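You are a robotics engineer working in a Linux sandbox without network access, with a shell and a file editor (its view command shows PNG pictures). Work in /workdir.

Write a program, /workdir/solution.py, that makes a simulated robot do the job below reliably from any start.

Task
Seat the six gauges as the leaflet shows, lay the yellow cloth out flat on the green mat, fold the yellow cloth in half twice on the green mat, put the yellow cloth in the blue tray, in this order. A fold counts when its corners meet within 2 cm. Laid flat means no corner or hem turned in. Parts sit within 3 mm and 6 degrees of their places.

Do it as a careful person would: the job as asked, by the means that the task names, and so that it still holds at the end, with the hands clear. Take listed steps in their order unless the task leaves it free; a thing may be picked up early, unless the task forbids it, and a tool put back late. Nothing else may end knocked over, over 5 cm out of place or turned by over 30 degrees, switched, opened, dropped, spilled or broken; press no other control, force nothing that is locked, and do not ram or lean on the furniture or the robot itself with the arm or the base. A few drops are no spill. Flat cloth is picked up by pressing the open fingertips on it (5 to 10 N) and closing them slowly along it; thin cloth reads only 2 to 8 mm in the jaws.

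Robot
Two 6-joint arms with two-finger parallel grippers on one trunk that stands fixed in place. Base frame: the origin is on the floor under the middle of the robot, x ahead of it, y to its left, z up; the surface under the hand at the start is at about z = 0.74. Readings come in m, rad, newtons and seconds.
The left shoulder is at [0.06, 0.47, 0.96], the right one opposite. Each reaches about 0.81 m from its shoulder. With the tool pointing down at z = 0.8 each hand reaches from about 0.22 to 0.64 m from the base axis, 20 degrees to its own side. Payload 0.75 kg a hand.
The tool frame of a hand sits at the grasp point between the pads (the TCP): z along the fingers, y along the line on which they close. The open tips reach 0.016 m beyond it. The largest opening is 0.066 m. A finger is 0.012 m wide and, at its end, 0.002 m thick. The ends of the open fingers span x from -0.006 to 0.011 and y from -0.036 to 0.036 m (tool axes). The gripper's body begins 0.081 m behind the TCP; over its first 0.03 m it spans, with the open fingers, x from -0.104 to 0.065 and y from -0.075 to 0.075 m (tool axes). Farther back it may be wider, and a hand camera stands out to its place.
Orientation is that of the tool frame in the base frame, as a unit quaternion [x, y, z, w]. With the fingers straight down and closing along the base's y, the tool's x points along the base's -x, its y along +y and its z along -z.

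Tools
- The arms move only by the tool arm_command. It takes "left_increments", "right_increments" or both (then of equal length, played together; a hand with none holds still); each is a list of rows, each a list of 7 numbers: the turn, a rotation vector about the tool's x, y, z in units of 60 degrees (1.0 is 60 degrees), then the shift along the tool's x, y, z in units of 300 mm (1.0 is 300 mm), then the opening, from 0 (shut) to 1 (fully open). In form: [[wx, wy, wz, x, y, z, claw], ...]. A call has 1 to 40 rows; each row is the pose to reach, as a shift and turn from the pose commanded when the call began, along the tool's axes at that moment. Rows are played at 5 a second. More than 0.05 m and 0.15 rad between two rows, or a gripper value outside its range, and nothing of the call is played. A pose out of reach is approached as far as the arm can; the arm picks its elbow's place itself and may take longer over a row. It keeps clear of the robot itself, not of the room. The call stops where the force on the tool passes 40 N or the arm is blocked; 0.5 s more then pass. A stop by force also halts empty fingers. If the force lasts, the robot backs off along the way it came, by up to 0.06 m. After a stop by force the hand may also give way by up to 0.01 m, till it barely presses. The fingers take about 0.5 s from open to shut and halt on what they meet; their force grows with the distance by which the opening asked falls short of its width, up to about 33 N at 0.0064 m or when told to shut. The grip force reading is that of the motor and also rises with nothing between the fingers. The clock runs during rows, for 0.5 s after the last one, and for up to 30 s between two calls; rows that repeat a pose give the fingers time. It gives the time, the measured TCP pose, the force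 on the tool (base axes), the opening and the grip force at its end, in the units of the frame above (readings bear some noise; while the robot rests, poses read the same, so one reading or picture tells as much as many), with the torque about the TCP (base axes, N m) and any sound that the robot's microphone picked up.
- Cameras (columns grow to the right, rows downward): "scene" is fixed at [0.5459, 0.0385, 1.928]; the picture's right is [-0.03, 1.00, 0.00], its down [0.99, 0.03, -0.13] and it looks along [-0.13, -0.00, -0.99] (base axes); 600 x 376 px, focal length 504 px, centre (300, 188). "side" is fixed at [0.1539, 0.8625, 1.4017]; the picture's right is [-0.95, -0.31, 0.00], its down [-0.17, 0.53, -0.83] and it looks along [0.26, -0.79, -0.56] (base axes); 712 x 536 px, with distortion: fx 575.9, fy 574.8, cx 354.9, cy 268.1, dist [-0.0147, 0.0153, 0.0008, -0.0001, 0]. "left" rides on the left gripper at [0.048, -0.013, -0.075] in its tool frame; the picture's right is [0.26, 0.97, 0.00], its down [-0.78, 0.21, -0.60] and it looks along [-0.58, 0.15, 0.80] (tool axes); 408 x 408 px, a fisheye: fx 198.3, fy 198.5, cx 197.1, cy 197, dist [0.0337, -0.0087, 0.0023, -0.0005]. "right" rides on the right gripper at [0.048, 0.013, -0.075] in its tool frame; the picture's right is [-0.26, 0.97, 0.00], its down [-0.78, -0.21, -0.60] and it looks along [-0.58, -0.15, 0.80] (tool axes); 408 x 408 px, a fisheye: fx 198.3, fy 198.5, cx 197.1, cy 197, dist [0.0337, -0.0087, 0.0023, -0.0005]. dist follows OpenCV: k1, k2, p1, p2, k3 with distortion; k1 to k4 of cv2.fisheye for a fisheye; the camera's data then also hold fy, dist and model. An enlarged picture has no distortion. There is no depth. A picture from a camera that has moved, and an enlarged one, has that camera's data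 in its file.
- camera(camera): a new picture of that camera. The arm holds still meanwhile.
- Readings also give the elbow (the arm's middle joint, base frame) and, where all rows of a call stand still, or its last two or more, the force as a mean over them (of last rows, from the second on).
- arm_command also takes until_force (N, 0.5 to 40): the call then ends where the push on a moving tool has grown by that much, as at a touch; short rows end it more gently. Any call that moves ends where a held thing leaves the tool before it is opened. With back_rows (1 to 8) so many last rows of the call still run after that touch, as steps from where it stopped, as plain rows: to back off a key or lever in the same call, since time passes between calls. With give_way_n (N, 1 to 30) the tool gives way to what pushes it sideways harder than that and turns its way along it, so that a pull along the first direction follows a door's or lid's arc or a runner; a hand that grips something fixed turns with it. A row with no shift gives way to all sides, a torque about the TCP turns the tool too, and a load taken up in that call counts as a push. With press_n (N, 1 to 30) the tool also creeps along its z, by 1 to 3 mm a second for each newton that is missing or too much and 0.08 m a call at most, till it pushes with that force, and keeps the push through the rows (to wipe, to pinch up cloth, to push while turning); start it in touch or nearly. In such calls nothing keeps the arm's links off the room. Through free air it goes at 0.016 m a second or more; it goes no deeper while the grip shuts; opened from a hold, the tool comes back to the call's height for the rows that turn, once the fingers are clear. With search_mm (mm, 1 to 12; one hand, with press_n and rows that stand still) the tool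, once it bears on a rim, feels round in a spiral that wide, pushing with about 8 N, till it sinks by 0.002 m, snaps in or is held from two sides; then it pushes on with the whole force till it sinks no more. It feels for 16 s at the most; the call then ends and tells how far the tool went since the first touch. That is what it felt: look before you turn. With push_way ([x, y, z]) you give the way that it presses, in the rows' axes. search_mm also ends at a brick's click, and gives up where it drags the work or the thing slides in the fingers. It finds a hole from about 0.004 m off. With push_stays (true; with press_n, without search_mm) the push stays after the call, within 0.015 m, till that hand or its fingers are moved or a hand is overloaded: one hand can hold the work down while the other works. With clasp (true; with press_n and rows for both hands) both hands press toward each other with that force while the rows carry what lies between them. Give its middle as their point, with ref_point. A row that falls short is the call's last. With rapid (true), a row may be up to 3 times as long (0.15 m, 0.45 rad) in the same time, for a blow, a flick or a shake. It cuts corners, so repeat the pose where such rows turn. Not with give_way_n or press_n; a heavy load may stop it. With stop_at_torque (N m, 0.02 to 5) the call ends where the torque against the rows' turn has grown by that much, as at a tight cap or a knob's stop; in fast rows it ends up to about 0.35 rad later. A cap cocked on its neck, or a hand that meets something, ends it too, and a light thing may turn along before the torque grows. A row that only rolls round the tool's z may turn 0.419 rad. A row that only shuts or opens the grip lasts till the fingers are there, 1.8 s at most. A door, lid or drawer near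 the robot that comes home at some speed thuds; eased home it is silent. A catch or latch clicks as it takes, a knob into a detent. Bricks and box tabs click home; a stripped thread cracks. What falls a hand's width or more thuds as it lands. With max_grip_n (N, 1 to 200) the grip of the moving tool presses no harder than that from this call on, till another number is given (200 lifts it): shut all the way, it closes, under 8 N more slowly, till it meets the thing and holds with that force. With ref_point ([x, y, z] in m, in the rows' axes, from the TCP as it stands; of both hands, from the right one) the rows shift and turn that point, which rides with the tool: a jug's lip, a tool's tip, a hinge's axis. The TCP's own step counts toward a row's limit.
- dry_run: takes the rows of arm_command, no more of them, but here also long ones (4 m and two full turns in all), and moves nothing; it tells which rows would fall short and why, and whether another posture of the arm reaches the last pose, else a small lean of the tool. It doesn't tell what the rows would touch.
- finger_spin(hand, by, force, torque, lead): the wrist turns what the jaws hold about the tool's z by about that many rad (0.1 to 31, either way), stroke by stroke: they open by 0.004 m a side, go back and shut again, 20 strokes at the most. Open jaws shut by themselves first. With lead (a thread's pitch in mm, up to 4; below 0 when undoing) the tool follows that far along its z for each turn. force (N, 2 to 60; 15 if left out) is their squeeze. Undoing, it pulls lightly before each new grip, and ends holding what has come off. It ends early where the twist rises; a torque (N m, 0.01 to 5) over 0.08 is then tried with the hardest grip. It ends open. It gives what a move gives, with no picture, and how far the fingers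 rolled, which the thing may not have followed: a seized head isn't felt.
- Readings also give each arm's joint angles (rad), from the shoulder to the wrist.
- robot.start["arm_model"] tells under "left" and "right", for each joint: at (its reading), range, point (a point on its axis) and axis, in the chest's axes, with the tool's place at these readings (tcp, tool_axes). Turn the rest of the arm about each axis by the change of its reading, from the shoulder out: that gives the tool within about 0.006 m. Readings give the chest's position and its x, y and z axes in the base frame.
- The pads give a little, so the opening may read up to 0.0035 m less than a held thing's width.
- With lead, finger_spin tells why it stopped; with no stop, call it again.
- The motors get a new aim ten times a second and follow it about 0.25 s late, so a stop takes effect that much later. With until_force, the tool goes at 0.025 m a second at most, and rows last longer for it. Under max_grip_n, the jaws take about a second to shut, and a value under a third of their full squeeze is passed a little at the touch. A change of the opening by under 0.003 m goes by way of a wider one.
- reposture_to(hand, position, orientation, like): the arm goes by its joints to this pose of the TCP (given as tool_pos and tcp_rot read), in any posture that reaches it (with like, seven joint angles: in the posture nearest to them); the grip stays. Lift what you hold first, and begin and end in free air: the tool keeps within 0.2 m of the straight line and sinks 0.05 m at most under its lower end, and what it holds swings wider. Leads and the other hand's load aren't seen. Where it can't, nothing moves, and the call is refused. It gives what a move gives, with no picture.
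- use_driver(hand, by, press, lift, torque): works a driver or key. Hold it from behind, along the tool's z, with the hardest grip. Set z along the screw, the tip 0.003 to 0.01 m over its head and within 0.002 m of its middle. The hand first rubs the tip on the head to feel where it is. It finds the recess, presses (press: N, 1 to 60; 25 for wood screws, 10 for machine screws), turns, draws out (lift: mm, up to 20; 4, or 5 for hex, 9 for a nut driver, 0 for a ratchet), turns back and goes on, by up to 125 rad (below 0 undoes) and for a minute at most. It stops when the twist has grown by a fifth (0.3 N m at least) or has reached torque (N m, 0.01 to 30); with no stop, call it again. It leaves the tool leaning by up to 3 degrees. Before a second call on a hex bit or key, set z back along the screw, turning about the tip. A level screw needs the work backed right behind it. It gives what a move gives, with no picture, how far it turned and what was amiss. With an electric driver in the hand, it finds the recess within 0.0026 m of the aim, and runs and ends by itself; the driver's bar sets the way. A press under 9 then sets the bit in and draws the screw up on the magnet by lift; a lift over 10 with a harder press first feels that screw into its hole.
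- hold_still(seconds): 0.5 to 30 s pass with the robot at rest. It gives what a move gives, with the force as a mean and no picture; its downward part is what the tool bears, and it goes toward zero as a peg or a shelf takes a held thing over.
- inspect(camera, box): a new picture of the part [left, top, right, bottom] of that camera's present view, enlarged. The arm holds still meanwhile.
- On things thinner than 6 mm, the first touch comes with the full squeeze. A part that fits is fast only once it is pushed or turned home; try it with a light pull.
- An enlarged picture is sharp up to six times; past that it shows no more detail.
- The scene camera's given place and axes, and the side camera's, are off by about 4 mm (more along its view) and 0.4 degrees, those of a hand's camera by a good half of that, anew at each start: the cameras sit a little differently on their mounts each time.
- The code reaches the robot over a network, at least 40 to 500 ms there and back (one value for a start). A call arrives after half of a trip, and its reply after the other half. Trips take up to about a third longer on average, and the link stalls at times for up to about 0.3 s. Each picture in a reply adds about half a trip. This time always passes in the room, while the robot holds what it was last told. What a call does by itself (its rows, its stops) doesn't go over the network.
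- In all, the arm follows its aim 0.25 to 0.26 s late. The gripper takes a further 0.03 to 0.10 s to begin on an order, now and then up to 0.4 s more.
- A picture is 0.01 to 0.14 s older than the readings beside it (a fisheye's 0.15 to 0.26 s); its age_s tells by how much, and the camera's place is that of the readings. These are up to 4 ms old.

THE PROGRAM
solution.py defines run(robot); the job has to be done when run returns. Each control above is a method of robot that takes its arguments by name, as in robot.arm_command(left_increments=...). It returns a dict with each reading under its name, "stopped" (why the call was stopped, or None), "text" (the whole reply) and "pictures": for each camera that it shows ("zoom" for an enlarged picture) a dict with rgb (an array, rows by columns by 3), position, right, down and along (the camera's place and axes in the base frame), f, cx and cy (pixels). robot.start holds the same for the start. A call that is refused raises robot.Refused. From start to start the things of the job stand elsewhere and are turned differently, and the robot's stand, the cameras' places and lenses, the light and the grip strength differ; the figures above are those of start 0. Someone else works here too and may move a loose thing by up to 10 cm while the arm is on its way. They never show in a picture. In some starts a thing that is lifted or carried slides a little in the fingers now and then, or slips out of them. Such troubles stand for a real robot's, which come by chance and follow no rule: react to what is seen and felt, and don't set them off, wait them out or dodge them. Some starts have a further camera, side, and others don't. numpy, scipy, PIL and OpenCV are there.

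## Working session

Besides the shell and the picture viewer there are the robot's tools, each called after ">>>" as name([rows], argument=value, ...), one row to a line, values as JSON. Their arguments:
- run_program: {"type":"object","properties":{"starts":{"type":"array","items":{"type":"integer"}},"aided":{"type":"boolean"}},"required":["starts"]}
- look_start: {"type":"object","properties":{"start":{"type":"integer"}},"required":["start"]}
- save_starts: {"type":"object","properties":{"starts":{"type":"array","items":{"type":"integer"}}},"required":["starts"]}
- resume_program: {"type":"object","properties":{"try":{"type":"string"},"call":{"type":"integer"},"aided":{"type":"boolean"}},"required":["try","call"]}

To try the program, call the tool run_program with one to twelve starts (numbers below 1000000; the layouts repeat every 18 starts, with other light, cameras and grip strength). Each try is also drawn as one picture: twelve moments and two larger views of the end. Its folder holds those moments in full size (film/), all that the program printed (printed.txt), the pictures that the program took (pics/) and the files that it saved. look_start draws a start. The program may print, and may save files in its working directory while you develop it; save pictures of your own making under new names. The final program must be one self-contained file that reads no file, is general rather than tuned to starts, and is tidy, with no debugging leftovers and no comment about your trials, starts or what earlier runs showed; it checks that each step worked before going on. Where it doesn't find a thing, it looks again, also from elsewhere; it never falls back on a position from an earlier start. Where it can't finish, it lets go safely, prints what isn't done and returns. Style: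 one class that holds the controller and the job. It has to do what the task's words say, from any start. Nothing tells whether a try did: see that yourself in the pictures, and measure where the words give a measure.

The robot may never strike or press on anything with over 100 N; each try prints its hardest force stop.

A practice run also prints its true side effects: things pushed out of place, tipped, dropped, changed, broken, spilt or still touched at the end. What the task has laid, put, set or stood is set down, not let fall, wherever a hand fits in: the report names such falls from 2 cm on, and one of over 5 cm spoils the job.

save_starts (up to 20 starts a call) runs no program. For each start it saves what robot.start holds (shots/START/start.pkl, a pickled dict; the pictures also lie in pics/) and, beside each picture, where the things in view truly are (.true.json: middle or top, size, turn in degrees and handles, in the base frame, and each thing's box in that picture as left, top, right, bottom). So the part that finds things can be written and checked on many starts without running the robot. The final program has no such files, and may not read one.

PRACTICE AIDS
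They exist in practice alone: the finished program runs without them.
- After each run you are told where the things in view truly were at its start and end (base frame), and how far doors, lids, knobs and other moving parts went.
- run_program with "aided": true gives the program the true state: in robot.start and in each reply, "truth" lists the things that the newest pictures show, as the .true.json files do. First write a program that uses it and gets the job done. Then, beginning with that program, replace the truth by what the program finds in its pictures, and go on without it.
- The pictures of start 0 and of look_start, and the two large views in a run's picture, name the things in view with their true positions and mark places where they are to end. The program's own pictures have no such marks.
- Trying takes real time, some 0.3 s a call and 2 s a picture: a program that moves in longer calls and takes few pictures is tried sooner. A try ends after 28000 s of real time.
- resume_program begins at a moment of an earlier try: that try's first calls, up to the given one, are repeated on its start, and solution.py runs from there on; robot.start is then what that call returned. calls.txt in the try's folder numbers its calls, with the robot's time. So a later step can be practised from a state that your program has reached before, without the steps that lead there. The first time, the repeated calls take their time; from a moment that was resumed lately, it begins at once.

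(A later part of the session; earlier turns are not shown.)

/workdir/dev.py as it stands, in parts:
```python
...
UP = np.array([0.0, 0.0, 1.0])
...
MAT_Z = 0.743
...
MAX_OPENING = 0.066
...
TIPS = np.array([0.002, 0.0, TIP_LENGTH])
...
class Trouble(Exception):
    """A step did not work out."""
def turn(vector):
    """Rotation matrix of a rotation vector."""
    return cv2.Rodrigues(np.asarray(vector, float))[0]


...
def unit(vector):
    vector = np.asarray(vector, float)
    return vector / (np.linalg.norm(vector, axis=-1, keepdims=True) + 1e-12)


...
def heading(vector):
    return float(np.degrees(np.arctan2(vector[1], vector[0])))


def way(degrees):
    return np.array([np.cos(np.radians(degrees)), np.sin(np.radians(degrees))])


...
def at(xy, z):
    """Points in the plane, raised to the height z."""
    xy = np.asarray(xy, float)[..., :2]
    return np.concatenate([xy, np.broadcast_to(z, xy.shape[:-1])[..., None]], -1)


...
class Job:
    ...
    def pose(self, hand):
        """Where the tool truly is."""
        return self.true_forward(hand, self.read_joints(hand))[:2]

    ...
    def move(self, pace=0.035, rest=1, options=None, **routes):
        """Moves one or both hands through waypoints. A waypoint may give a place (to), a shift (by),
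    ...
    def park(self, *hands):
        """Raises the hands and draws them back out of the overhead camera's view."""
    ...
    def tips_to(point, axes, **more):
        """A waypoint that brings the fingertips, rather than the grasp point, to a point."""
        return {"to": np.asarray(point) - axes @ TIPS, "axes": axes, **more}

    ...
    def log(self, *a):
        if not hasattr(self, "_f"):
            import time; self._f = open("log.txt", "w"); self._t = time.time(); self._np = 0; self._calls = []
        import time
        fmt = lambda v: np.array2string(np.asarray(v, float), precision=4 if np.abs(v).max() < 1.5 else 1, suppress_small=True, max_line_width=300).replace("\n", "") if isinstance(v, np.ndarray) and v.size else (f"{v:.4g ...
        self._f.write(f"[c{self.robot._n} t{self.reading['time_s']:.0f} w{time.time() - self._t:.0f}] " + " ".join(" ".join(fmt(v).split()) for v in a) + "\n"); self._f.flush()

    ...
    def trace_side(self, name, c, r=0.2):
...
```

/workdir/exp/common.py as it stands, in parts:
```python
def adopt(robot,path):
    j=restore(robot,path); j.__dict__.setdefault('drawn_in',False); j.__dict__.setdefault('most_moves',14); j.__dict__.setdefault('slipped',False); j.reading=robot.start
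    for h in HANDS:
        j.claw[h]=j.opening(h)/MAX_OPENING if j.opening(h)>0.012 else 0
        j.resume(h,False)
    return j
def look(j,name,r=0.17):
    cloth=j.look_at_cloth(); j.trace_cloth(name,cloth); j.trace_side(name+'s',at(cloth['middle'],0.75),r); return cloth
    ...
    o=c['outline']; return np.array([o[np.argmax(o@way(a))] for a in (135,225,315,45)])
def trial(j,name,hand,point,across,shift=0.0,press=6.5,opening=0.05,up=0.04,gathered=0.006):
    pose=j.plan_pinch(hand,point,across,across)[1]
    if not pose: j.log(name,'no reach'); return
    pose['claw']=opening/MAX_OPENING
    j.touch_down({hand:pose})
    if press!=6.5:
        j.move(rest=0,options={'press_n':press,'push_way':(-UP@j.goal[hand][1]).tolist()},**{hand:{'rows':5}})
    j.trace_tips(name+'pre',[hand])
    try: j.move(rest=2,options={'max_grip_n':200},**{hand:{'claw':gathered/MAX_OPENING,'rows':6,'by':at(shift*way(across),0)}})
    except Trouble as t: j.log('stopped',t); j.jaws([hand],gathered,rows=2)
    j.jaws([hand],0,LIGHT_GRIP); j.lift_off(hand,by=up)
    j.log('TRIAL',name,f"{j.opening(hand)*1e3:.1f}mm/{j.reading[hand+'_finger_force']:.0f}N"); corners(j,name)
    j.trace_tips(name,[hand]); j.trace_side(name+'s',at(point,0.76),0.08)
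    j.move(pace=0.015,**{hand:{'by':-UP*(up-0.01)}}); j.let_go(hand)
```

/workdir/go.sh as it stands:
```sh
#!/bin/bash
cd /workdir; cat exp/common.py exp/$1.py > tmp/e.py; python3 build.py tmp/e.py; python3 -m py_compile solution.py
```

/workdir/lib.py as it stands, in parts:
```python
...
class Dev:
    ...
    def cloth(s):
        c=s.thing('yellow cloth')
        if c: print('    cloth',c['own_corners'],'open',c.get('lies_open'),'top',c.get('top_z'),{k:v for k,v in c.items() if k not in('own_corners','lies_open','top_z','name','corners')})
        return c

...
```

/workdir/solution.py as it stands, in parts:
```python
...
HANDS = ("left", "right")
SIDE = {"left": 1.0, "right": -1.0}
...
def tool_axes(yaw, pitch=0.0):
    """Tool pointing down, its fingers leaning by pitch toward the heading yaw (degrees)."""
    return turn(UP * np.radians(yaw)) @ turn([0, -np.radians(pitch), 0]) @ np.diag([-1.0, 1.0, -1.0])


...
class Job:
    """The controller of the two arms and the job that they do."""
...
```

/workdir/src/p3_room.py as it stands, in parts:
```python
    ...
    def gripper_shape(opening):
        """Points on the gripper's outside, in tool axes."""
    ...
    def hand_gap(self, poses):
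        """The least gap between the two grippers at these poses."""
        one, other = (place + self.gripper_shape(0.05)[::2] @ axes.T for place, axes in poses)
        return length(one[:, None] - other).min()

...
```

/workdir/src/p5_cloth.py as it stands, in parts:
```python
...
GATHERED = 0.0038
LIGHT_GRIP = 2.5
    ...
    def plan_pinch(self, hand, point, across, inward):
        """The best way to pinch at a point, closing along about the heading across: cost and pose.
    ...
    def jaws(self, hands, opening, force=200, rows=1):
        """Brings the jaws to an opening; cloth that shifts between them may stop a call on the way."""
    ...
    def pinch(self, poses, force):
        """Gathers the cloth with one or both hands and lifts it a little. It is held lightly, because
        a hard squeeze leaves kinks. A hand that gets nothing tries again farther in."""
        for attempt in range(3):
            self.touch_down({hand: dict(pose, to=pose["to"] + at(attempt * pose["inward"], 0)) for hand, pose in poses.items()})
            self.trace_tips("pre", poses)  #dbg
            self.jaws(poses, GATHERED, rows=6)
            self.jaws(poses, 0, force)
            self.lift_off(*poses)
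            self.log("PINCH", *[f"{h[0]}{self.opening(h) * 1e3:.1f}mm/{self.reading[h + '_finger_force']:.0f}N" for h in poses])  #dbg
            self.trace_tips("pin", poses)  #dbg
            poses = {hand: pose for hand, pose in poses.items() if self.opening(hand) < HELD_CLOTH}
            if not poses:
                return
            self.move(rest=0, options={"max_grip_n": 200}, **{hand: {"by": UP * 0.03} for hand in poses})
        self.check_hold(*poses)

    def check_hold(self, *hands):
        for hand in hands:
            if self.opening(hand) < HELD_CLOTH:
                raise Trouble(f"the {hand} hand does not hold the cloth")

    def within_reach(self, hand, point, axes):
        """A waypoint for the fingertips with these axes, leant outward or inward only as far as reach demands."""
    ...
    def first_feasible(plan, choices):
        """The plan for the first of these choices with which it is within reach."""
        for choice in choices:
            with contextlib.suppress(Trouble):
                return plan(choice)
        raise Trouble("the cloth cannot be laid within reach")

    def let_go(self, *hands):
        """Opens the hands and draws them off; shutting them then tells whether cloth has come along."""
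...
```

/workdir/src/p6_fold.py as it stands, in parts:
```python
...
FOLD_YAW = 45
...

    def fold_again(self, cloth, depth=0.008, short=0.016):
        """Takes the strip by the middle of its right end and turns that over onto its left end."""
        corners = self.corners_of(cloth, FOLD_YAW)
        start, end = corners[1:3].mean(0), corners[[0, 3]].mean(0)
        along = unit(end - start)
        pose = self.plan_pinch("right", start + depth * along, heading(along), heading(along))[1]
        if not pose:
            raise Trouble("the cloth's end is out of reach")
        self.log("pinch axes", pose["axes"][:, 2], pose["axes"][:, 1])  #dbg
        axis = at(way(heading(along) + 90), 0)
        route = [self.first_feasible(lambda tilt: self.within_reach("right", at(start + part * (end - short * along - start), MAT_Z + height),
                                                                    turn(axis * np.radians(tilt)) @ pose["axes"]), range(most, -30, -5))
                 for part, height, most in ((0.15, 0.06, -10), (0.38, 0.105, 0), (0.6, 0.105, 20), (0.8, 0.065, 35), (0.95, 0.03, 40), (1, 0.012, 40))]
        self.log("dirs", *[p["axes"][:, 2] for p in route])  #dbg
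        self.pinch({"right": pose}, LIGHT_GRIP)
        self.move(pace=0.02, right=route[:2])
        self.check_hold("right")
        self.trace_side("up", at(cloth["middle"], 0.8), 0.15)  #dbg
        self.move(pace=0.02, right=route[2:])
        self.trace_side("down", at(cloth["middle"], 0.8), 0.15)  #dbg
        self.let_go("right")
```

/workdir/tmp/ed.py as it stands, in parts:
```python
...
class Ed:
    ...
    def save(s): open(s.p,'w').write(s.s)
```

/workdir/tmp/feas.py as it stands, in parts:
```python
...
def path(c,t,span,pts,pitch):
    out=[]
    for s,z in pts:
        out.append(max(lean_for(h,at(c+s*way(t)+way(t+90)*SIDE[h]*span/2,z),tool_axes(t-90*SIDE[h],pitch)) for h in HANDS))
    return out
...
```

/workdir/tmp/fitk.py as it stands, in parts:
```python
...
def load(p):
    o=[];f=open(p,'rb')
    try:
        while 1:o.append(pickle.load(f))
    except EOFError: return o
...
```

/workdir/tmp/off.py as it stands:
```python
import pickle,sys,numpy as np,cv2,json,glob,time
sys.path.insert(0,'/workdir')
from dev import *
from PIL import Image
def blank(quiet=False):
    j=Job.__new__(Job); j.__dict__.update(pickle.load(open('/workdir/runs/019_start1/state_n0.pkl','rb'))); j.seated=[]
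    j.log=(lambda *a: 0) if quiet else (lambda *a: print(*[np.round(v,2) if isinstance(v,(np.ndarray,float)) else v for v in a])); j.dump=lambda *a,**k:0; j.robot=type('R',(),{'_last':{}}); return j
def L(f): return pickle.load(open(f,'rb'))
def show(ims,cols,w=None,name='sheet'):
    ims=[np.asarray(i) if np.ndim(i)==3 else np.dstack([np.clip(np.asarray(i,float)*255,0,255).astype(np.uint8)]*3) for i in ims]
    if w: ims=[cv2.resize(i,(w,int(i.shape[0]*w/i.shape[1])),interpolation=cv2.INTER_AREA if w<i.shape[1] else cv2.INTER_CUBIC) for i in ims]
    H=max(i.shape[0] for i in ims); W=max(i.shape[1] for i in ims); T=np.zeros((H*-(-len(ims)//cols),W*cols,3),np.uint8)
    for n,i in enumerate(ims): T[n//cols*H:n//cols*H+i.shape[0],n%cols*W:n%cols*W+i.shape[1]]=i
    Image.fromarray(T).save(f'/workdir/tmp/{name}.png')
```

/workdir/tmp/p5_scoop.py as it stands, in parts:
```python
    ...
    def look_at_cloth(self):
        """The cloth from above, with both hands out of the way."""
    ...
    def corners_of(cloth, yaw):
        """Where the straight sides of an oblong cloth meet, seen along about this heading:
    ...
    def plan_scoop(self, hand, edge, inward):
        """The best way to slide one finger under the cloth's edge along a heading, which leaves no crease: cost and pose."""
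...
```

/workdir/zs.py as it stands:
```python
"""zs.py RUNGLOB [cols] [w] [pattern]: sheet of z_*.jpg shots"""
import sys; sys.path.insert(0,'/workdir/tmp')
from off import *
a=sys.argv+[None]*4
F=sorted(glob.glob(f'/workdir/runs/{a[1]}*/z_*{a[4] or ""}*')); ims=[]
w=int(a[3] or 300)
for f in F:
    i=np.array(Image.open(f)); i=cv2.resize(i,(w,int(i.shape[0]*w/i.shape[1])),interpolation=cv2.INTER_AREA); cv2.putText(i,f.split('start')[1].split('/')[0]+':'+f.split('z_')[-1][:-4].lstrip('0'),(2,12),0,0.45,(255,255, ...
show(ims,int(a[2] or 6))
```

View /workdir/tmp/sheet.png

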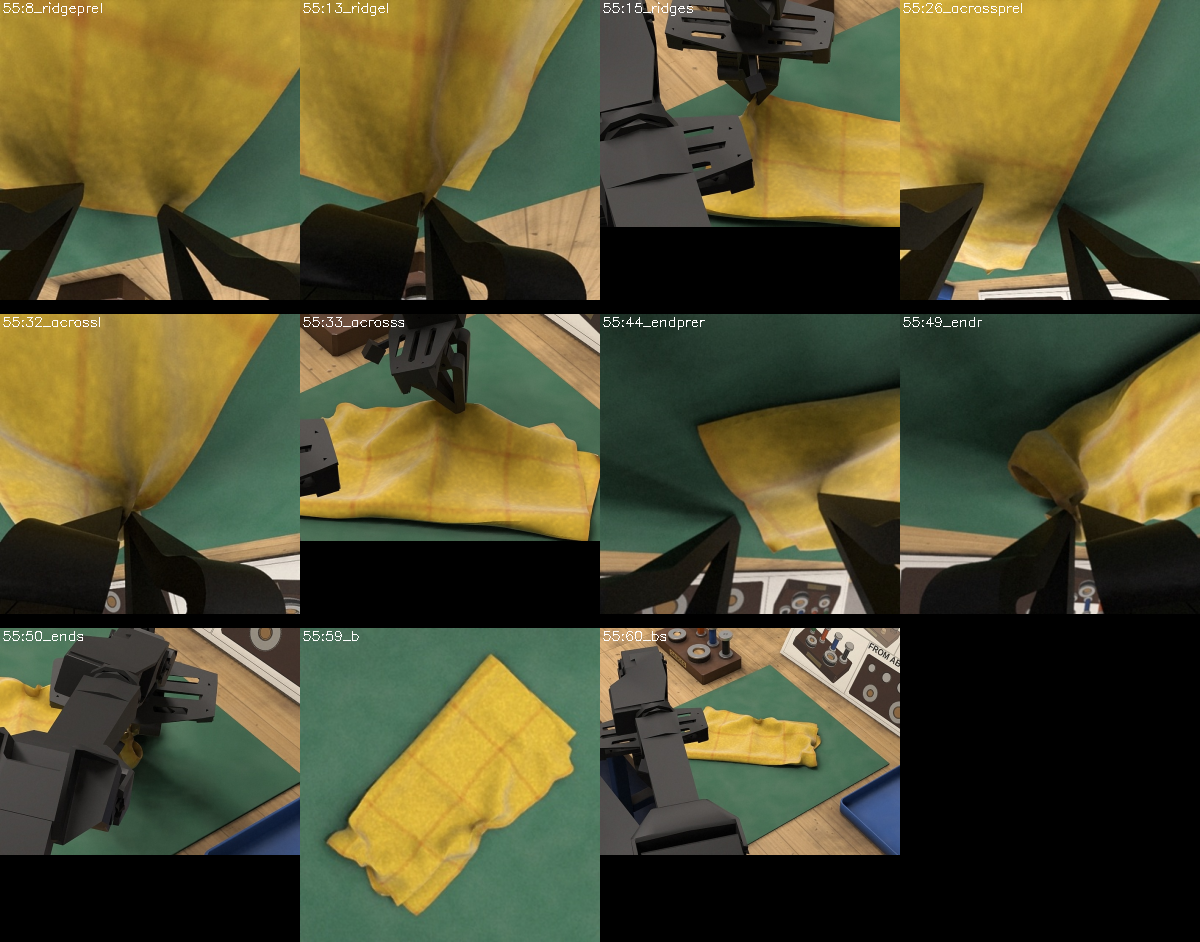

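```bash
cd /workdir && sed -n '/def plan_scoop/,/def check_hold/p' tmp/p5_scoop.py | head -70; python3 - <<'EOF'
s=open('/workdir/exp/common.py').read()
s=s.replace("up=0.04,gathered=0.006):","up=0.04,gathered=0.006,roll=0,roll2=None):")
s=s.replace("""    pose['claw']=opening/MAX_OPENING
""","""    pose['claw']=opening/MAX_OPENING
    ax=at(way(across+90),0); tip=pose['to']+pose['axes']@TIPS; A0=pose['axes']
    A=turn(-ax*np.radians(roll))@A0
    pose.update(j.tips_to(tip+UP*opening/2*np.sin(np.radians(roll)),A)); j.log('pitch',np.degrees(np.arccos(-A0[2,2])),'closing',A[:,1])
    A2=turn(-ax*np.radians(roll if roll2 is None else roll2))@A0
""")
s=s.replace("'by':at(shift*way(across),0)}})","'axes':A2,'by':at(shift*way(across),0)+(A-A2)@TIPS-UP*opening/2*np.sin(np.radians(roll))}})")
open('/workdir/exp/common.py','w').write(s)
EOF
cat > exp/e42.py <<'EOF'
def run(robot):
    j=adopt(robot,'/workdir/runs/089_start55/state_half.pkl'); j.pics=True
    c=j.look_at_cloth(); k=j.corners_of(c,45); u=unit(k[2]-k[3]); v=unit(k[0]-k[3])
    d=unit(u+v)
    trial(j,'straddle','left',k[3]+0.020*d,heading(d)+90,opening=0.066)
    j.park('left')
    trial(j,'end','right',k[1]+0.09*-v+0.014*-u,heading(-u),shift=0.018,opening=0.044,roll=7,roll2=20,up=0.06)
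    look(j,'b')
EOF
./go.sh e42
```

```text
    def plan_scoop(self, hand, edge, inward):
        """The best way to slide one finger under the cloth's edge along a heading, which leaves no crease: cost and pose."""
        ahead, best = at(way(inward), 0), (np.inf, None)
        for tilt, yaw in itertools.product((30, 24, 36, 42), (inward - 90, inward + 90)):
            axes = turn(np.cross(ahead, UP) * np.radians(tilt)) @ tool_axes(yaw)
            half = axes[:, 1] * np.sign(axes[2, 1]) * SCOOP_OPENING / 2
            pose = self.tips_to(at(edge, self.ground(edge) + 0.001) - 0.008 * ahead + half, axes,
                                claw=SCOOP_OPENING / MAX_OPENING, slide=SCOOP_SLIDE * ahead, sweep=-0.8 * half)
            roll = abs(wrap(yaw - self.bearing(hand, edge)))
            distance, bend = self.stretch(hand, pose["to"] + pose["slide"], axes)
            cost = abs(tilt - 30) / 2 + 0.03 * roll
            if (cost < best[0] and roll < 115 and 0.26 < distance < 0.565 and 0.4 < bend < 2
                    and self.clearance(pose["to"], axes, SCOOP_OPENING, self.around) > 0.006):
                best = cost, pose
        return best

    def press(self, force, **routes):
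        """Moves hands through waypoints while their fingertips press down on the bench."""
        down = unit(sum(-UP @ self.goal[hand][1] for hand in routes))
        self.move(pace=0.01, rest=0, options={"press_n": force, "push_way": down.tolist()}, **routes)

    def touch_down(self, poses, force):
        """Brings the fingertips of one or both hands down on the bench from above."""
        self.move(**{hand: [dict(pose, to=at(pose["to"], 0.9)), {"by": UP * (pose["to"][2] - 0.865)}] for hand, pose in poses.items()})
        for hand in poses:
            self.locate(hand)
            self.trim(hand)
        self.move(pace=0.012, **{hand: {"to": pose["to"] + UP * 0.005} for hand, pose in poses.items()})
        self.press(force, **{hand: {"rows": 5} for hand in poses})

    def lift_off(self, *hands, by=0.025):
        """Raises hands that have pressed on the bench, and takes up the height that the pressing has left them at."""
        with contextlib.suppress(Trouble):
            self.move(pace=0.012, **{hand: {"by": UP * by} for hand in hands})
        for hand in hands:
            self.aim[hand] = self.aim[hand][0] + UP * (self.pose(hand)[0] - self.goal[hand][0]), self.aim[hand][1]

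    def pinch(self, poses):
        """Takes the cloth with one or both hands, each by a pinch or a scoop, and lifts it a little."""
        scoops = sum("slide" in pose for pose in poses.values())
        self.touch_down(poses, 3 if scoops == len(poses) else 6.5)
        self.trace_tips("pre", poses)  #dbg
        with contextlib.suppress(Trouble):
            if scoops:
                self.move(rest=2, **{hand: {"by": pose.get("slide", 0.0), "rows": 5} for hand, pose in poses.items()})
                self.trace_tips("slid", poses)  #dbg
            self.move(rest=0, **{hand: {"claw": 0, "by": pose.get("sweep", 0.0), "rows": 6} for hand, pose in poses.items()})
        self.claw.update({hand: 0 for hand in poses})
        with contextlib.suppress(Trouble):
            self.move(rest=0, **{hand: {"claw": 0} for hand in poses})
        self.lift_off(*poses)
        self.log("PINCH", *[f"{self.opening(h) * 1e3:.1f}mm{'s' * ('slide' in poses[h])}" for h in poses])  #dbg
        self.trace_tips("pin", poses)  #dbg
        self.check_hold(*poses)

    def check_hold(self, *hands):
```

>>> resume_program(try="089_start55", call=314, aided=true)

```text
start 55: the program ran to its end; ended at 632 s after 43 calls; force stops 0; side effects: none; picture: runs/093_start55/film.png
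truly, at the start (base frame, m): green plug gauge middle [0.341, 0.231, 0.778], turned -74.0 degrees; orange plug gauge middle [0.33, 0.326, 0.778], turned -102.0 degrees; blue plug gauge middle [0.43, 0.564, 0.778], turned 67.0 degrees; black plug gauge middle [0.47, 0.445, 0.778], turned -1.0 degrees; small ring gauge middle [0.372, 0.417, 0.748], turned -155.0 degrees; large ring gauge middle [0.526, 0.507, 0.75], turned 5.0 degrees; yellow cloth middle [0.414, -0.378, 0.759], its own corners [[0.354, -0.329, 0.765], [0.393, -0.428, 0.742], [0.354, -0.422, 0.741], [0.449, -0.274, 0.741]], 19% lying open; green mat top [0.511, 0.02, 0.743], turned 90.0 degrees; cloth tray top [0.636, -0.315, 0.744], turned -90.0 degrees; gauge stand middle [0.586, 0.355, 0.762], turned -90.0 degrees; blue tray middle [0.636, -0.315, 0.755], turned -90.0 degrees
truly, at the end (base frame, m): green plug gauge middle [0.614, 0.43, 0.792], turned 6.0 degrees; orange plug gauge middle [0.615, 0.382, 0.792], turned -141.0 degrees; blue plug gauge middle [0.616, 0.331, 0.792], turned 80.0 degrees; black plug gauge middle [0.617, 0.279, 0.792], turned -47.0 degrees; small ring gauge middle [0.56, 0.4, 0.778], turned -152.0 degrees; large ring gauge middle [0.561, 0.308, 0.78], turned -27.0 degrees; yellow cloth middle [0.509, 0.03, 0.749], its own corners [[0.651, -0.023, 0.761], [0.638, -0.034, 0.757], [0.461, 0.177, 0.76], [0.463, 0.171, 0.764]], 47% lying open; green mat top [0.511, 0.02, 0.743], turned 90.0 degrees; cloth tray top [0.636, -0.315, 0.744], turned -90.0 degrees
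```

```bash
cd /workdir && grep -E "TRIAL| K |reach|stopped|pitch" runs/093_start55/log.txt | cut -c1-260; python3 zs.py 093 4 300
```

```text
[c3 t574 w1] pitch 14 closing [0.9991 0.0421 0. ]
[c9 t586 w14] mv 8 l:[0.454,0.169,0.761] e[2.9,-2.0,-3.0] F[4,-2,2] w5.3 g0.0 {'max_grip_n': 200} stopped in row 7 (left hand): the held thing left the tool; the commanded pose is now the measured one
[c9 t586 w14] stopped stopped in row 7 (left hand): the held thing left the tool; the commanded pose is now the measured one
[c12 t591 w24] TRIAL straddle 2.6mm/3N
[c13 t591 w24] K straddle 0.47 [145, -54, 19] [136, -59, 13] [-48, 148, 53] [-48, 140, 54]
[c22 t603 w40] pitch 38 closing [-0.6731 0.7294 0.1217]
[c30 t618 w59] TRIAL end 3.0mm/4N
[c31 t618 w60] K end 0.44 [115, -27, 65] [109, -39, 58] [-47, 152, 17] [-45, 146, 21]
```

View /workdir/tmp/sheet.png

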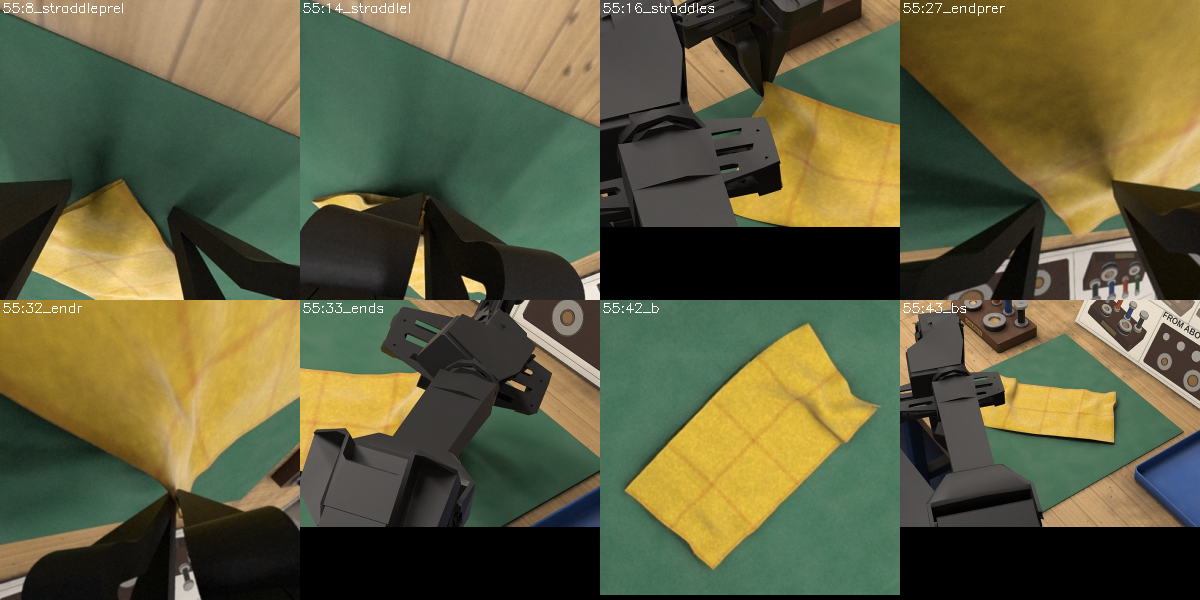

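```bash
cd /workdir && python3 - <<'EOF'
import sys; sys.path.insert(0,'tmp'); from ed import Ed
e=Ed('p5_cloth.py')
e.sub('''            self.jaws(poses, GATHERED, rows=6)
''','''            with contextlib.suppress(Trouble):
                self.move(rest=0, options={"max_grip_n": 200}, **{hand: {"claw": GATHERED / MAX_OPENING, "rows": 6, **pose.get("sweep", {})}
                                                                  for hand, pose in poses.items()})
            self.jaws(poses, GATHERED)
''')
e.save()
e=Ed('p6_fold.py')
e.rep('fold_again','''    def plan_scoop(self, hand, edge, inward, depth=0.024):
        """A pinch that takes all layers at an edge: one finger pins the cloth, while the other, rolled down
        to the bench, sweeps against the edge. Returns its pose, and the level axes that it is rolled from."""
        level = self.plan_pinch(hand, edge + depth / 2 * way(inward), inward, inward)[1]
        if not level:
            raise Trouble("the cloth's edge is out of reach")
        opening, ahead = depth + 0.011, at(way(inward), 0)
        first, last = (turn(np.cross(ahead, UP) * np.radians(roll)) @ level["axes"] for roll in (9, 20))
        pin, rise = at(edge, MAT_Z) + depth * ahead, opening / 2 * first[:, 1] @ UP * np.sign(first[2, 1])
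        sweep = {"axes": last, "by": (opening - GATHERED) / 2 * ahead - rise * UP + (first - last) @ TIPS}
        return self.tips_to(pin - opening / 2 * ahead + rise * UP, first, claw=opening / MAX_OPENING, inward=0.003 * way(inward), sweep=sweep), level["axes"]

    def fold_again(self, cloth, short=0.016):
        """Takes the strip by the middle of its right end and turns that over onto its left end."""
        corners = self.corners_of(cloth, FOLD_YAW)
        start, end = corners[1:3].mean(0), corners[[0, 3]].mean(0)
        along = unit(end - start)
        pose, level = self.plan_scoop("right", start, heading(along))
        axis = at(way(heading(along) + 90), 0)
        route = [self.first_feasible(lambda tilt: self.within_reach("right", at(start + part * (end - short * along - start), MAT_Z + height),
                                                                    turn(axis * np.radians(tilt)) @ level), range(most, -40, -5))
                 for part, height, most in ((0.18, 0.06, -20), (0.38, 0.105, 0), (0.6, 0.105, 20), (0.8, 0.065, 35), (0.95, 0.03, 40), (1, 0.012, 40))]
        self.log("dirs", *[p["axes"][:, 2] for p in route])  #dbg
        self.pinch({"right": pose}, LIGHT_GRIP)
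        self.move(pace=0.02, right=route[:2])
        self.check_hold("right")
        self.trace_side("up", at(cloth["middle"], 0.8), 0.15)  #dbg
        self.move(pace=0.02, right=route[2:])
        self.trace_side("down", at(cloth["middle"], 0.8), 0.15)  #dbg
        self.let_go("right")
''')
e.save()
EOF
./go.sh e41
```

```text
(no output)
```

>>> resume_program(try="089_start55", call=314, aided=true)

```text
start 55: the program ran to its end; ended at 623 s after 39 calls; force stops 0; side effects: none; picture: runs/094_start55/film.png
truly, at the start (base frame, m): green plug gauge middle [0.341, 0.231, 0.778], turned -74.0 degrees; orange plug gauge middle [0.33, 0.326, 0.778], turned -102.0 degrees; blue plug gauge middle [0.43, 0.564, 0.778], turned 67.0 degrees; black plug gauge middle [0.47, 0.445, 0.778], turned -1.0 degrees; small ring gauge middle [0.372, 0.417, 0.748], turned -155.0 degrees; large ring gauge middle [0.526, 0.507, 0.75], turned 5.0 degrees; yellow cloth middle [0.414, -0.378, 0.759], its own corners [[0.354, -0.329, 0.765], [0.393, -0.428, 0.742], [0.354, -0.422, 0.741], [0.449, -0.274, 0.741]], 19% lying open; green mat top [0.511, 0.02, 0.743], turned 90.0 degrees; cloth tray top [0.636, -0.315, 0.744], turned -90.0 degrees; gauge stand middle [0.586, 0.355, 0.762], turned -90.0 degrees; blue tray middle [0.636, -0.315, 0.755], turned -90.0 degrees
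truly, at the end (base frame, m): green plug gauge middle [0.614, 0.43, 0.792], turned 6.0 degrees; orange plug gauge middle [0.615, 0.382, 0.792], turned -141.0 degrees; blue plug gauge middle [0.616, 0.331, 0.792], turned 80.0 degrees; black plug gauge middle [0.617, 0.279, 0.792], turned -47.0 degrees; small ring gauge middle [0.56, 0.4, 0.778], turned -152.0 degrees; large ring gauge middle [0.561, 0.308, 0.78], turned -27.0 degrees; yellow cloth middle [0.474, 0.069, 0.75], its own corners [[0.45, 0.161, 0.747], [0.578, 0.045, 0.756], [0.448, 0.177, 0.744], [0.45, 0.178, 0.746]], 32% lying open; green mat top [0.511, 0.02, 0.743], turned 90.0 degrees; cloth tray top [0.636, -0.315, 0.744], turned -90.0 degrees
```

```bash
cd /workdir && grep -E "PINCH| K |reach|stopped|TRUE|CLOTH|\[\[" runs/094_start55/log.txt | cut -c1-260; python3 zs.py 094 4 300
```

```text
[c3 t574 w1] CLOTH a area 0.4893 rect [155.1 299.8] -44 mid [-0.0032 0.0064]
[c3 t574 w1] TRUE 0.5 0.762 gaps [ 12. 294. 293. 292. 291. 2.] z [19. 13. 1. 2.]
[c14 t591 w24] PINCH r0.0mm/16N
[c25 t605 w47] PINCH r2.0mm/2N
[c37 t622 w78] CLOTH b area 0.308 rect [165.5 217.3] -42 mid [-0.0389 0.0478]
[c37 t622 w78] TRUE 0.32 0.774 gaps [173. 16. 17. 186. 185. 3.] z [ 4. 13. 1. 3.]
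[c39 t622 w79] K quarter 0.32 [-58, 136, 4] [70, 20, 13] [-60, 152, 1] [-58, 153, 3]
[c39 t622 w79] [[ 0.3448 0.0759] [ 0.4532 -0.0207] [ 0.6103 0.0425] [ 0.447 0.1847]] [0.1452 0.1694 0.2165 0.1493] [0.0025 0.0003 0.0053 0.002 ]
```

View /workdir/tmp/sheet.png

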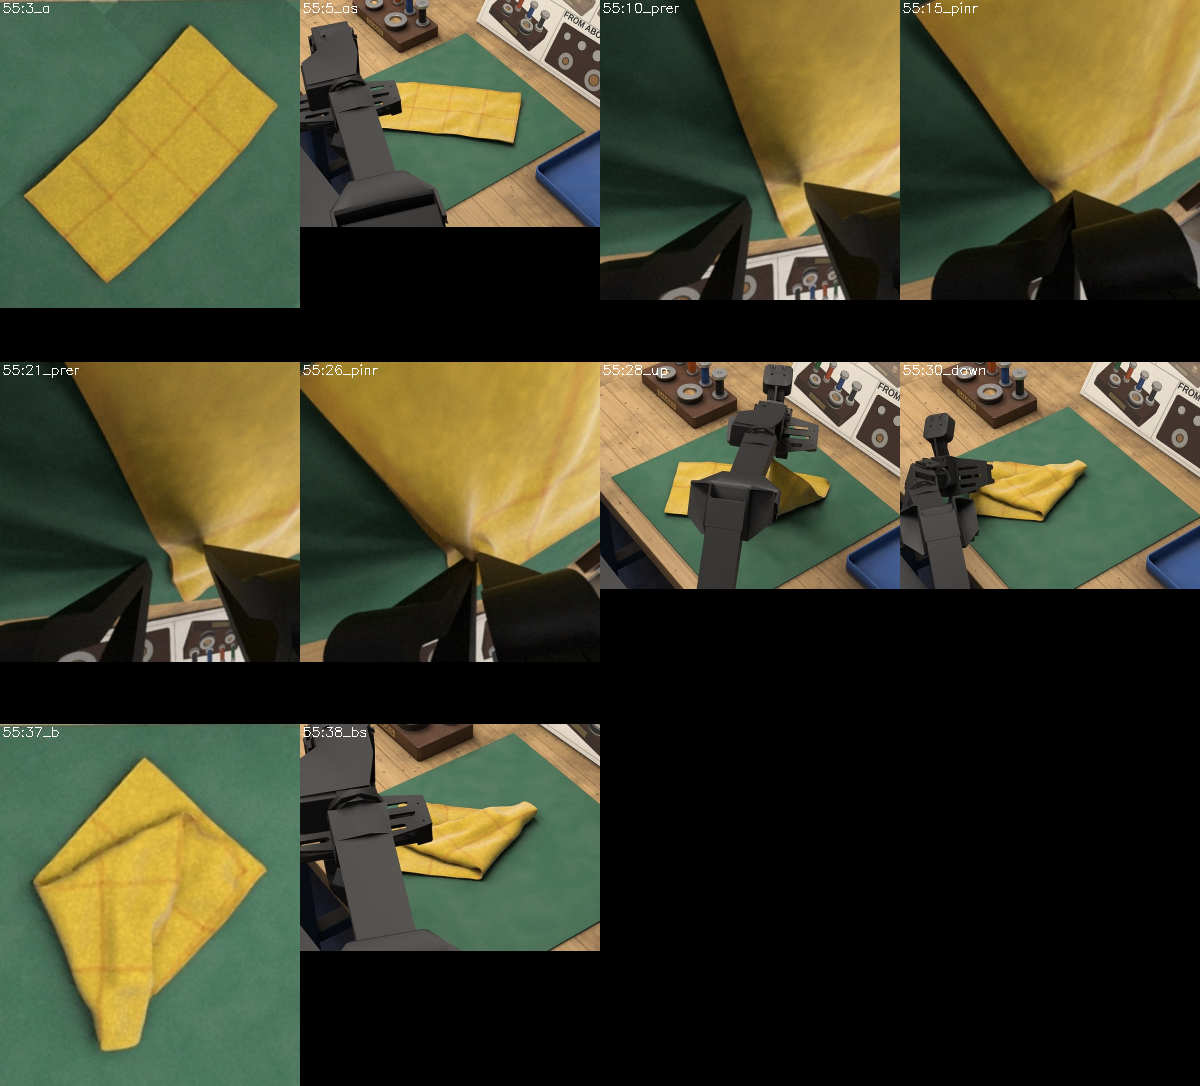

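```bash
cd /workdir && grep -E " mv " runs/094_start55/log.txt | cut -c1-200 | head -22
```

```text
[c6 t581 w6] mv 20 r:[0.594,-0.069,0.787] e[-9.9,3.7,-7.9] F[6,3,4] w35.0 g0.0
[c8 t583 w10] mv 4 r:[0.605,-0.072,0.765] e[0.7,0.8,0.5] F[-23,-13,7] w35.0 g0.0
[c9 t584 w12] mv 5 r:[0.607,-0.071,0.765] e[2.8,1.2,0.1] F[-23,-13,12] w34.7 g0.1 {'press_n': 6.5, 'push_way': [0.568364328801856, -0.15641816934934671, 0.8077718403367468]}
[c11 t587 w17] mv 6 r:[0.603,-0.065,0.763] e[8.3,-1.9,2.0] F[9,1,9] w3.3 g0.1 {'max_grip_n': 200}
[c12 t588 w19] mv 3 r:[0.603,-0.065,0.763] e[8.3,-1.9,2.1] F[8,0,8] w3.3 g0.0 {'max_grip_n': 200}
[c13 t590 w22] mv 3 r:[0.603,-0.065,0.763] e[8.4,-1.9,1.6] F[-6,-6,9] w0.0 g15.8 {'max_grip_n': 2.5}
[c14 t591 w24] mv 4 r:[0.595,-0.067,0.775] e[1.0,-3.1,-11.2] F[20,10,-10] w0.0 g16.1
[c16 t592 w26] mv 1 r:[0.595,-0.066,0.813] e[0.5,-2.3,-2.9] F[-4,-2,-8] w0.0 g16.0 {'max_grip_n': 200}
[c17 t595 w27] mv 9 r:[0.603,-0.07,0.795] e[1.0,0.7,0.3] F[4,2,4] w34.7 g0.0
[c19 t597 w30] mv 4 r:[0.6,-0.069,0.767] e[-1.7,1.2,1.7] F[-20,-11,7] w34.7 g0.1
[c20 t598 w33] mv 5 r:[0.603,-0.069,0.765] e[1.0,1.9,0.3] F[-21,-14,11] w34.3 g0.2 {'press_n': 6.5, 'push_way': [0.568364328801856, -0.15641816934934671, 0.8077718403367468]}
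[c22 t601 w39] mv 6 r:[0.598,-0.062,0.764] e[6.1,-0.8,2.3] F[-22,-12,10] w3.6 g0.3 {'max_grip_n': 200}
[c23 t602 w42] mv 3 r:[0.598,-0.062,0.764] e[6.1,-0.9,2.3] F[-18,-10,10] w3.6 g0.3 {'max_grip_n': 200}
[c24 t604 w44] mv 3 r:[0.598,-0.062,0.763] e[6.0,-0.7,2.1] F[-11,-8,8] w2.0 g3.4 {'max_grip_n': 2.5}
[c25 t605 w47] mv 4 r:[0.593,-0.064,0.777] e[1.0,-2.0,-8.9] F[27,14,-11] w2.0 g2.1
[c27 t608 w56] mv 7 r:[0.532,-0.002,0.866] e[1.4,0.4,3.5] F[16,14,-5] w2.0 g3.0
[c29 t612 w66] mv 14 r:[0.399,0.119,0.774] e[-1.1,-0.6,7.6] F[-8,-22,8] w2.0 g3.4
[c31 t613 w69] mv 3 r:[0.399,0.12,0.774] e[-1.0,0.8,8.3] F[-6,-16,7] w15.8 g0.1 {'max_grip_n': 200}
[c32 t615 w72] mv 5 r:[0.403,0.114,0.776] e[-2.2,0.0,6.5] F[8,25,-10] w32.7 g0.0
[c33 t617 w74] mv 6 r:[0.393,0.106,0.84] e[-0.2,-1.8,5.5] F[5,9,-9] w32.7 g0.1
[c34 t618 w75] mv 3 r:[0.392,0.107,0.841] e[-0.4,-1.6,6.9] F[7,19,-8] w0.0 g17.5 {'max_grip_n': 200}
[c35 t622 w77] mv 16 r:[0.159,-0.226,1.067] e[9.2,-5.7,6.8] F[5,11,5] w0.0 g17.5
```

```bash
cd /workdir && sed -n '/def gripper_shape/,/def tips_to/p' src/p3_room.py; sed -n '/^def restore/,/^def /p;/^class Spy/,/^def /p' solution.py | head -50; cat > tmp/off.py <<'EOF'
import sys,pickle,types,numpy as np
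sys.path.insert(0,'/workdir')
import solution as S
from solution import *
def offline(path='/workdir/runs/089_start55/state_half.pkl'):
    j=Job.__new__(Job); j.__dict__.update(pickle.load(open(path,'rb'))); j.log=lambda *a:None
    return j
def set_mat(j,m):
    d=np.array(m)-j.mat; j.mat=np.array(m,float); j.around=j.around+np.r_[d,0,0]; j.tray=(j.tray[0]+d,j.tray[1])
MATS=[(.461,-.03),(.511,.02),(.461,-.13),(.511,-.08),(.561,-.03),(.461,.07),(.461,-.08)]
EOF
cat > tmp/g1.py <<'EOF'
from off import *
j=offline()
print('pinch gaps (strip along +x, end at x=0)')
for pl in (30,37,44):
  for hl in (-45,-60):
    row=[]
    for hr,off in ((90,(0,-.061)),(45,(.014,-.061)),(60,(.014,-.061))):
        L=j.tips_to([.014,.061,0],tool_axes(hl,pl)); R=j.tips_to([*off,0],tool_axes(hr,pl))
        row.append(round(j.hand_gap([(p['to'],p['axes']) for p in (L,R)])*1e3))
    print(pl,hl,row)
print('hold gaps / floor')
for roll in (0,20,45,70,90):
  for splay,tilt in ((20,35),(25,30),(30,30),(36,20),(36,30),(40,20)):
    ax={h:turn([0,-np.radians(tilt),0])@turn([-np.radians(splay)*SIDE[h],0,0])@tool_axes(-roll*SIDE[h]) for h in HANDS}
    P=[j.tips_to([0,.058*SIDE[h],0],ax[h]) for h in HANDS]
    s=j.gripper_shape(0.0); s=s[s[:,2]<-0.03]
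    print((roll,splay,tilt),round(j.hand_gap([(p['to'],p['axes']) for p in P])*1e3),round((P[0]['to']+s@P[0]['axes'].T)[:,2].min()*1e3),end=' | ')
  print()
EOF
cd tmp && python3 g1.py
```

```text
    def gripper_shape(opening):
        """Points on the gripper's outside, in tool axes."""
        def block(x, y, z, counts):
            return list(itertools.product(*(np.linspace(*span, count) for span, count in zip((x, y, z), counts))))

        points = (block((-0.035, 0.035), (-0.075, 0.075), (-0.072, -0.105), (5, 9, 2))
                  + block((0.03, 0.062), (-0.025, 0.025), (-0.066, -0.09), (3, 4, 2))
                  + block((-0.11, -0.03), (-0.025, 0.025), (-0.095, -0.14), (5, 3, 2))
                  + block((-0.035, 0.035), (-0.035, 0.035), (-0.12, -0.22), (3, 3, 4)))
        for z in np.linspace(TIP_LENGTH, -0.065, 9):
            flare = min(1.0, (TIP_LENGTH - z) / 0.061)
            for side in (-1, 1):
                points += block((-0.005 - 0.018 * flare, 0.009 + 0.018 * flare),
                                (side * opening / 2, side * (opening / 2 + 0.003 + 0.027 * flare)), (z, z), (4, 3, 1))
        return np.array(points)

    def clearance(self, place, axes, opening, posts):
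        """The least gap between the gripper and upright posts, each given as (x, y, radius, top)."""
        points, posts = place + self.gripper_shape(opening) @ axes.T, np.reshape(posts, (-1, 4))
        posts = posts[length(posts[:, :2] - place[:2]) < 0.25]
        points = points[points[:, 2] < posts[:, 3].max(initial=0) + 0.03]
        beside = length(points[:, None, :2] - posts[:, :2]) - posts[:, 2]
        above = points[:, 2:] - posts[:, 3]
        return np.where((beside > 0) & (above > 0), np.hypot(beside, above), np.maximum(beside, above)).min(initial=0.03)

    def hand_gap(self, poses):
        """The least gap between the two grippers at these poses."""
        one, other = (place + self.gripper_shape(0.05)[::2] @ axes.T for place, axes in poses)
        return length(one[:, None] - other).min()

    @staticmethod
    def tips_to(point, axes, **more):
class Spy:
    def __init__(s,r): s.r=r; s.start=r.start; s.Refused=r.Refused; s._n=0; s._last=r.start
    def __getattr__(s,k):
        def f(**kw):
            s._n+=1; o=getattr(s.r,k)(**kw)
            if 'truth' in o: s._last=o
            return o
        return f
def restore(robot,path):
def restore(robot,path):
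    import pickle
    j=Job.__new__(Job); j.__dict__.update(pickle.load(open(path,'rb'))); j.robot=Spy(robot)
    j.seated=[BYNAME[g[0]] for g in getattr(j,'seated',[])]
    for k in ('places',): setattr(j,k,{BYNAME[g[0]]:v for g,v in getattr(j,k,{}).items()})
    j.__dict__.setdefault('offset',{h:np.zeros(3) for h in HANDS})
    return j
BYNAME={g.name:g for g in GAUGES}
import copyreg; copyreg.pickle(Gauge,lambda g:(tuple,(tuple(g),)))
cv2.setNumThreads(1)

def adopt(robot,path):
pinch gaps (strip along +x, end at x=0)
30 -45 [33, 28, 29]
30 -60 [34, 29, 25]
37 -45 [67, 49, 57]
37 -60 [67, 57, 58]
44 -45 [96, 65, 80]
44 -60 [100, 80, 85]
hold gaps / floor
(0, 20, 35) 35 19 | (0, 25, 30) 54 19 | (0, 30, 30) 68 16 | (0, 36, 20) 71 14 | (0, 36, 30) 71 7 | (0, 40, 20) 73 7 | 
(20, 20, 35) 20 23 | (20, 25, 30) 40 22 | (20, 30, 30) 60 18 | (20, 36, 20) 70 17 | (20, 36, 30) 70 11 | (20, 40, 20) 72 12 | 
(45, 20, 35) 10 20 | (45, 25, 30) 34 24 | (45, 30, 30) 59 21 | (45, 36, 20) 76 21 | (45, 36, 30) 76 14 | (45, 40, 20) 78 14 | 
(70, 20, 35) 6 18 | (70, 25, 30) 4 20 | (70, 30, 30) 30 17 | (70, 36, 20) 62 21 | (70, 36, 30) 62 11 | (70, 40, 20) 84 15 | 
(90, 20, 35) 7 15 | (90, 25, 30) 7 19 | (90, 30, 30) 33 14 | (90, 36, 20) 65 18 | (90, 36, 30) 65 7 | (90, 40, 20) 87 14 | 
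```

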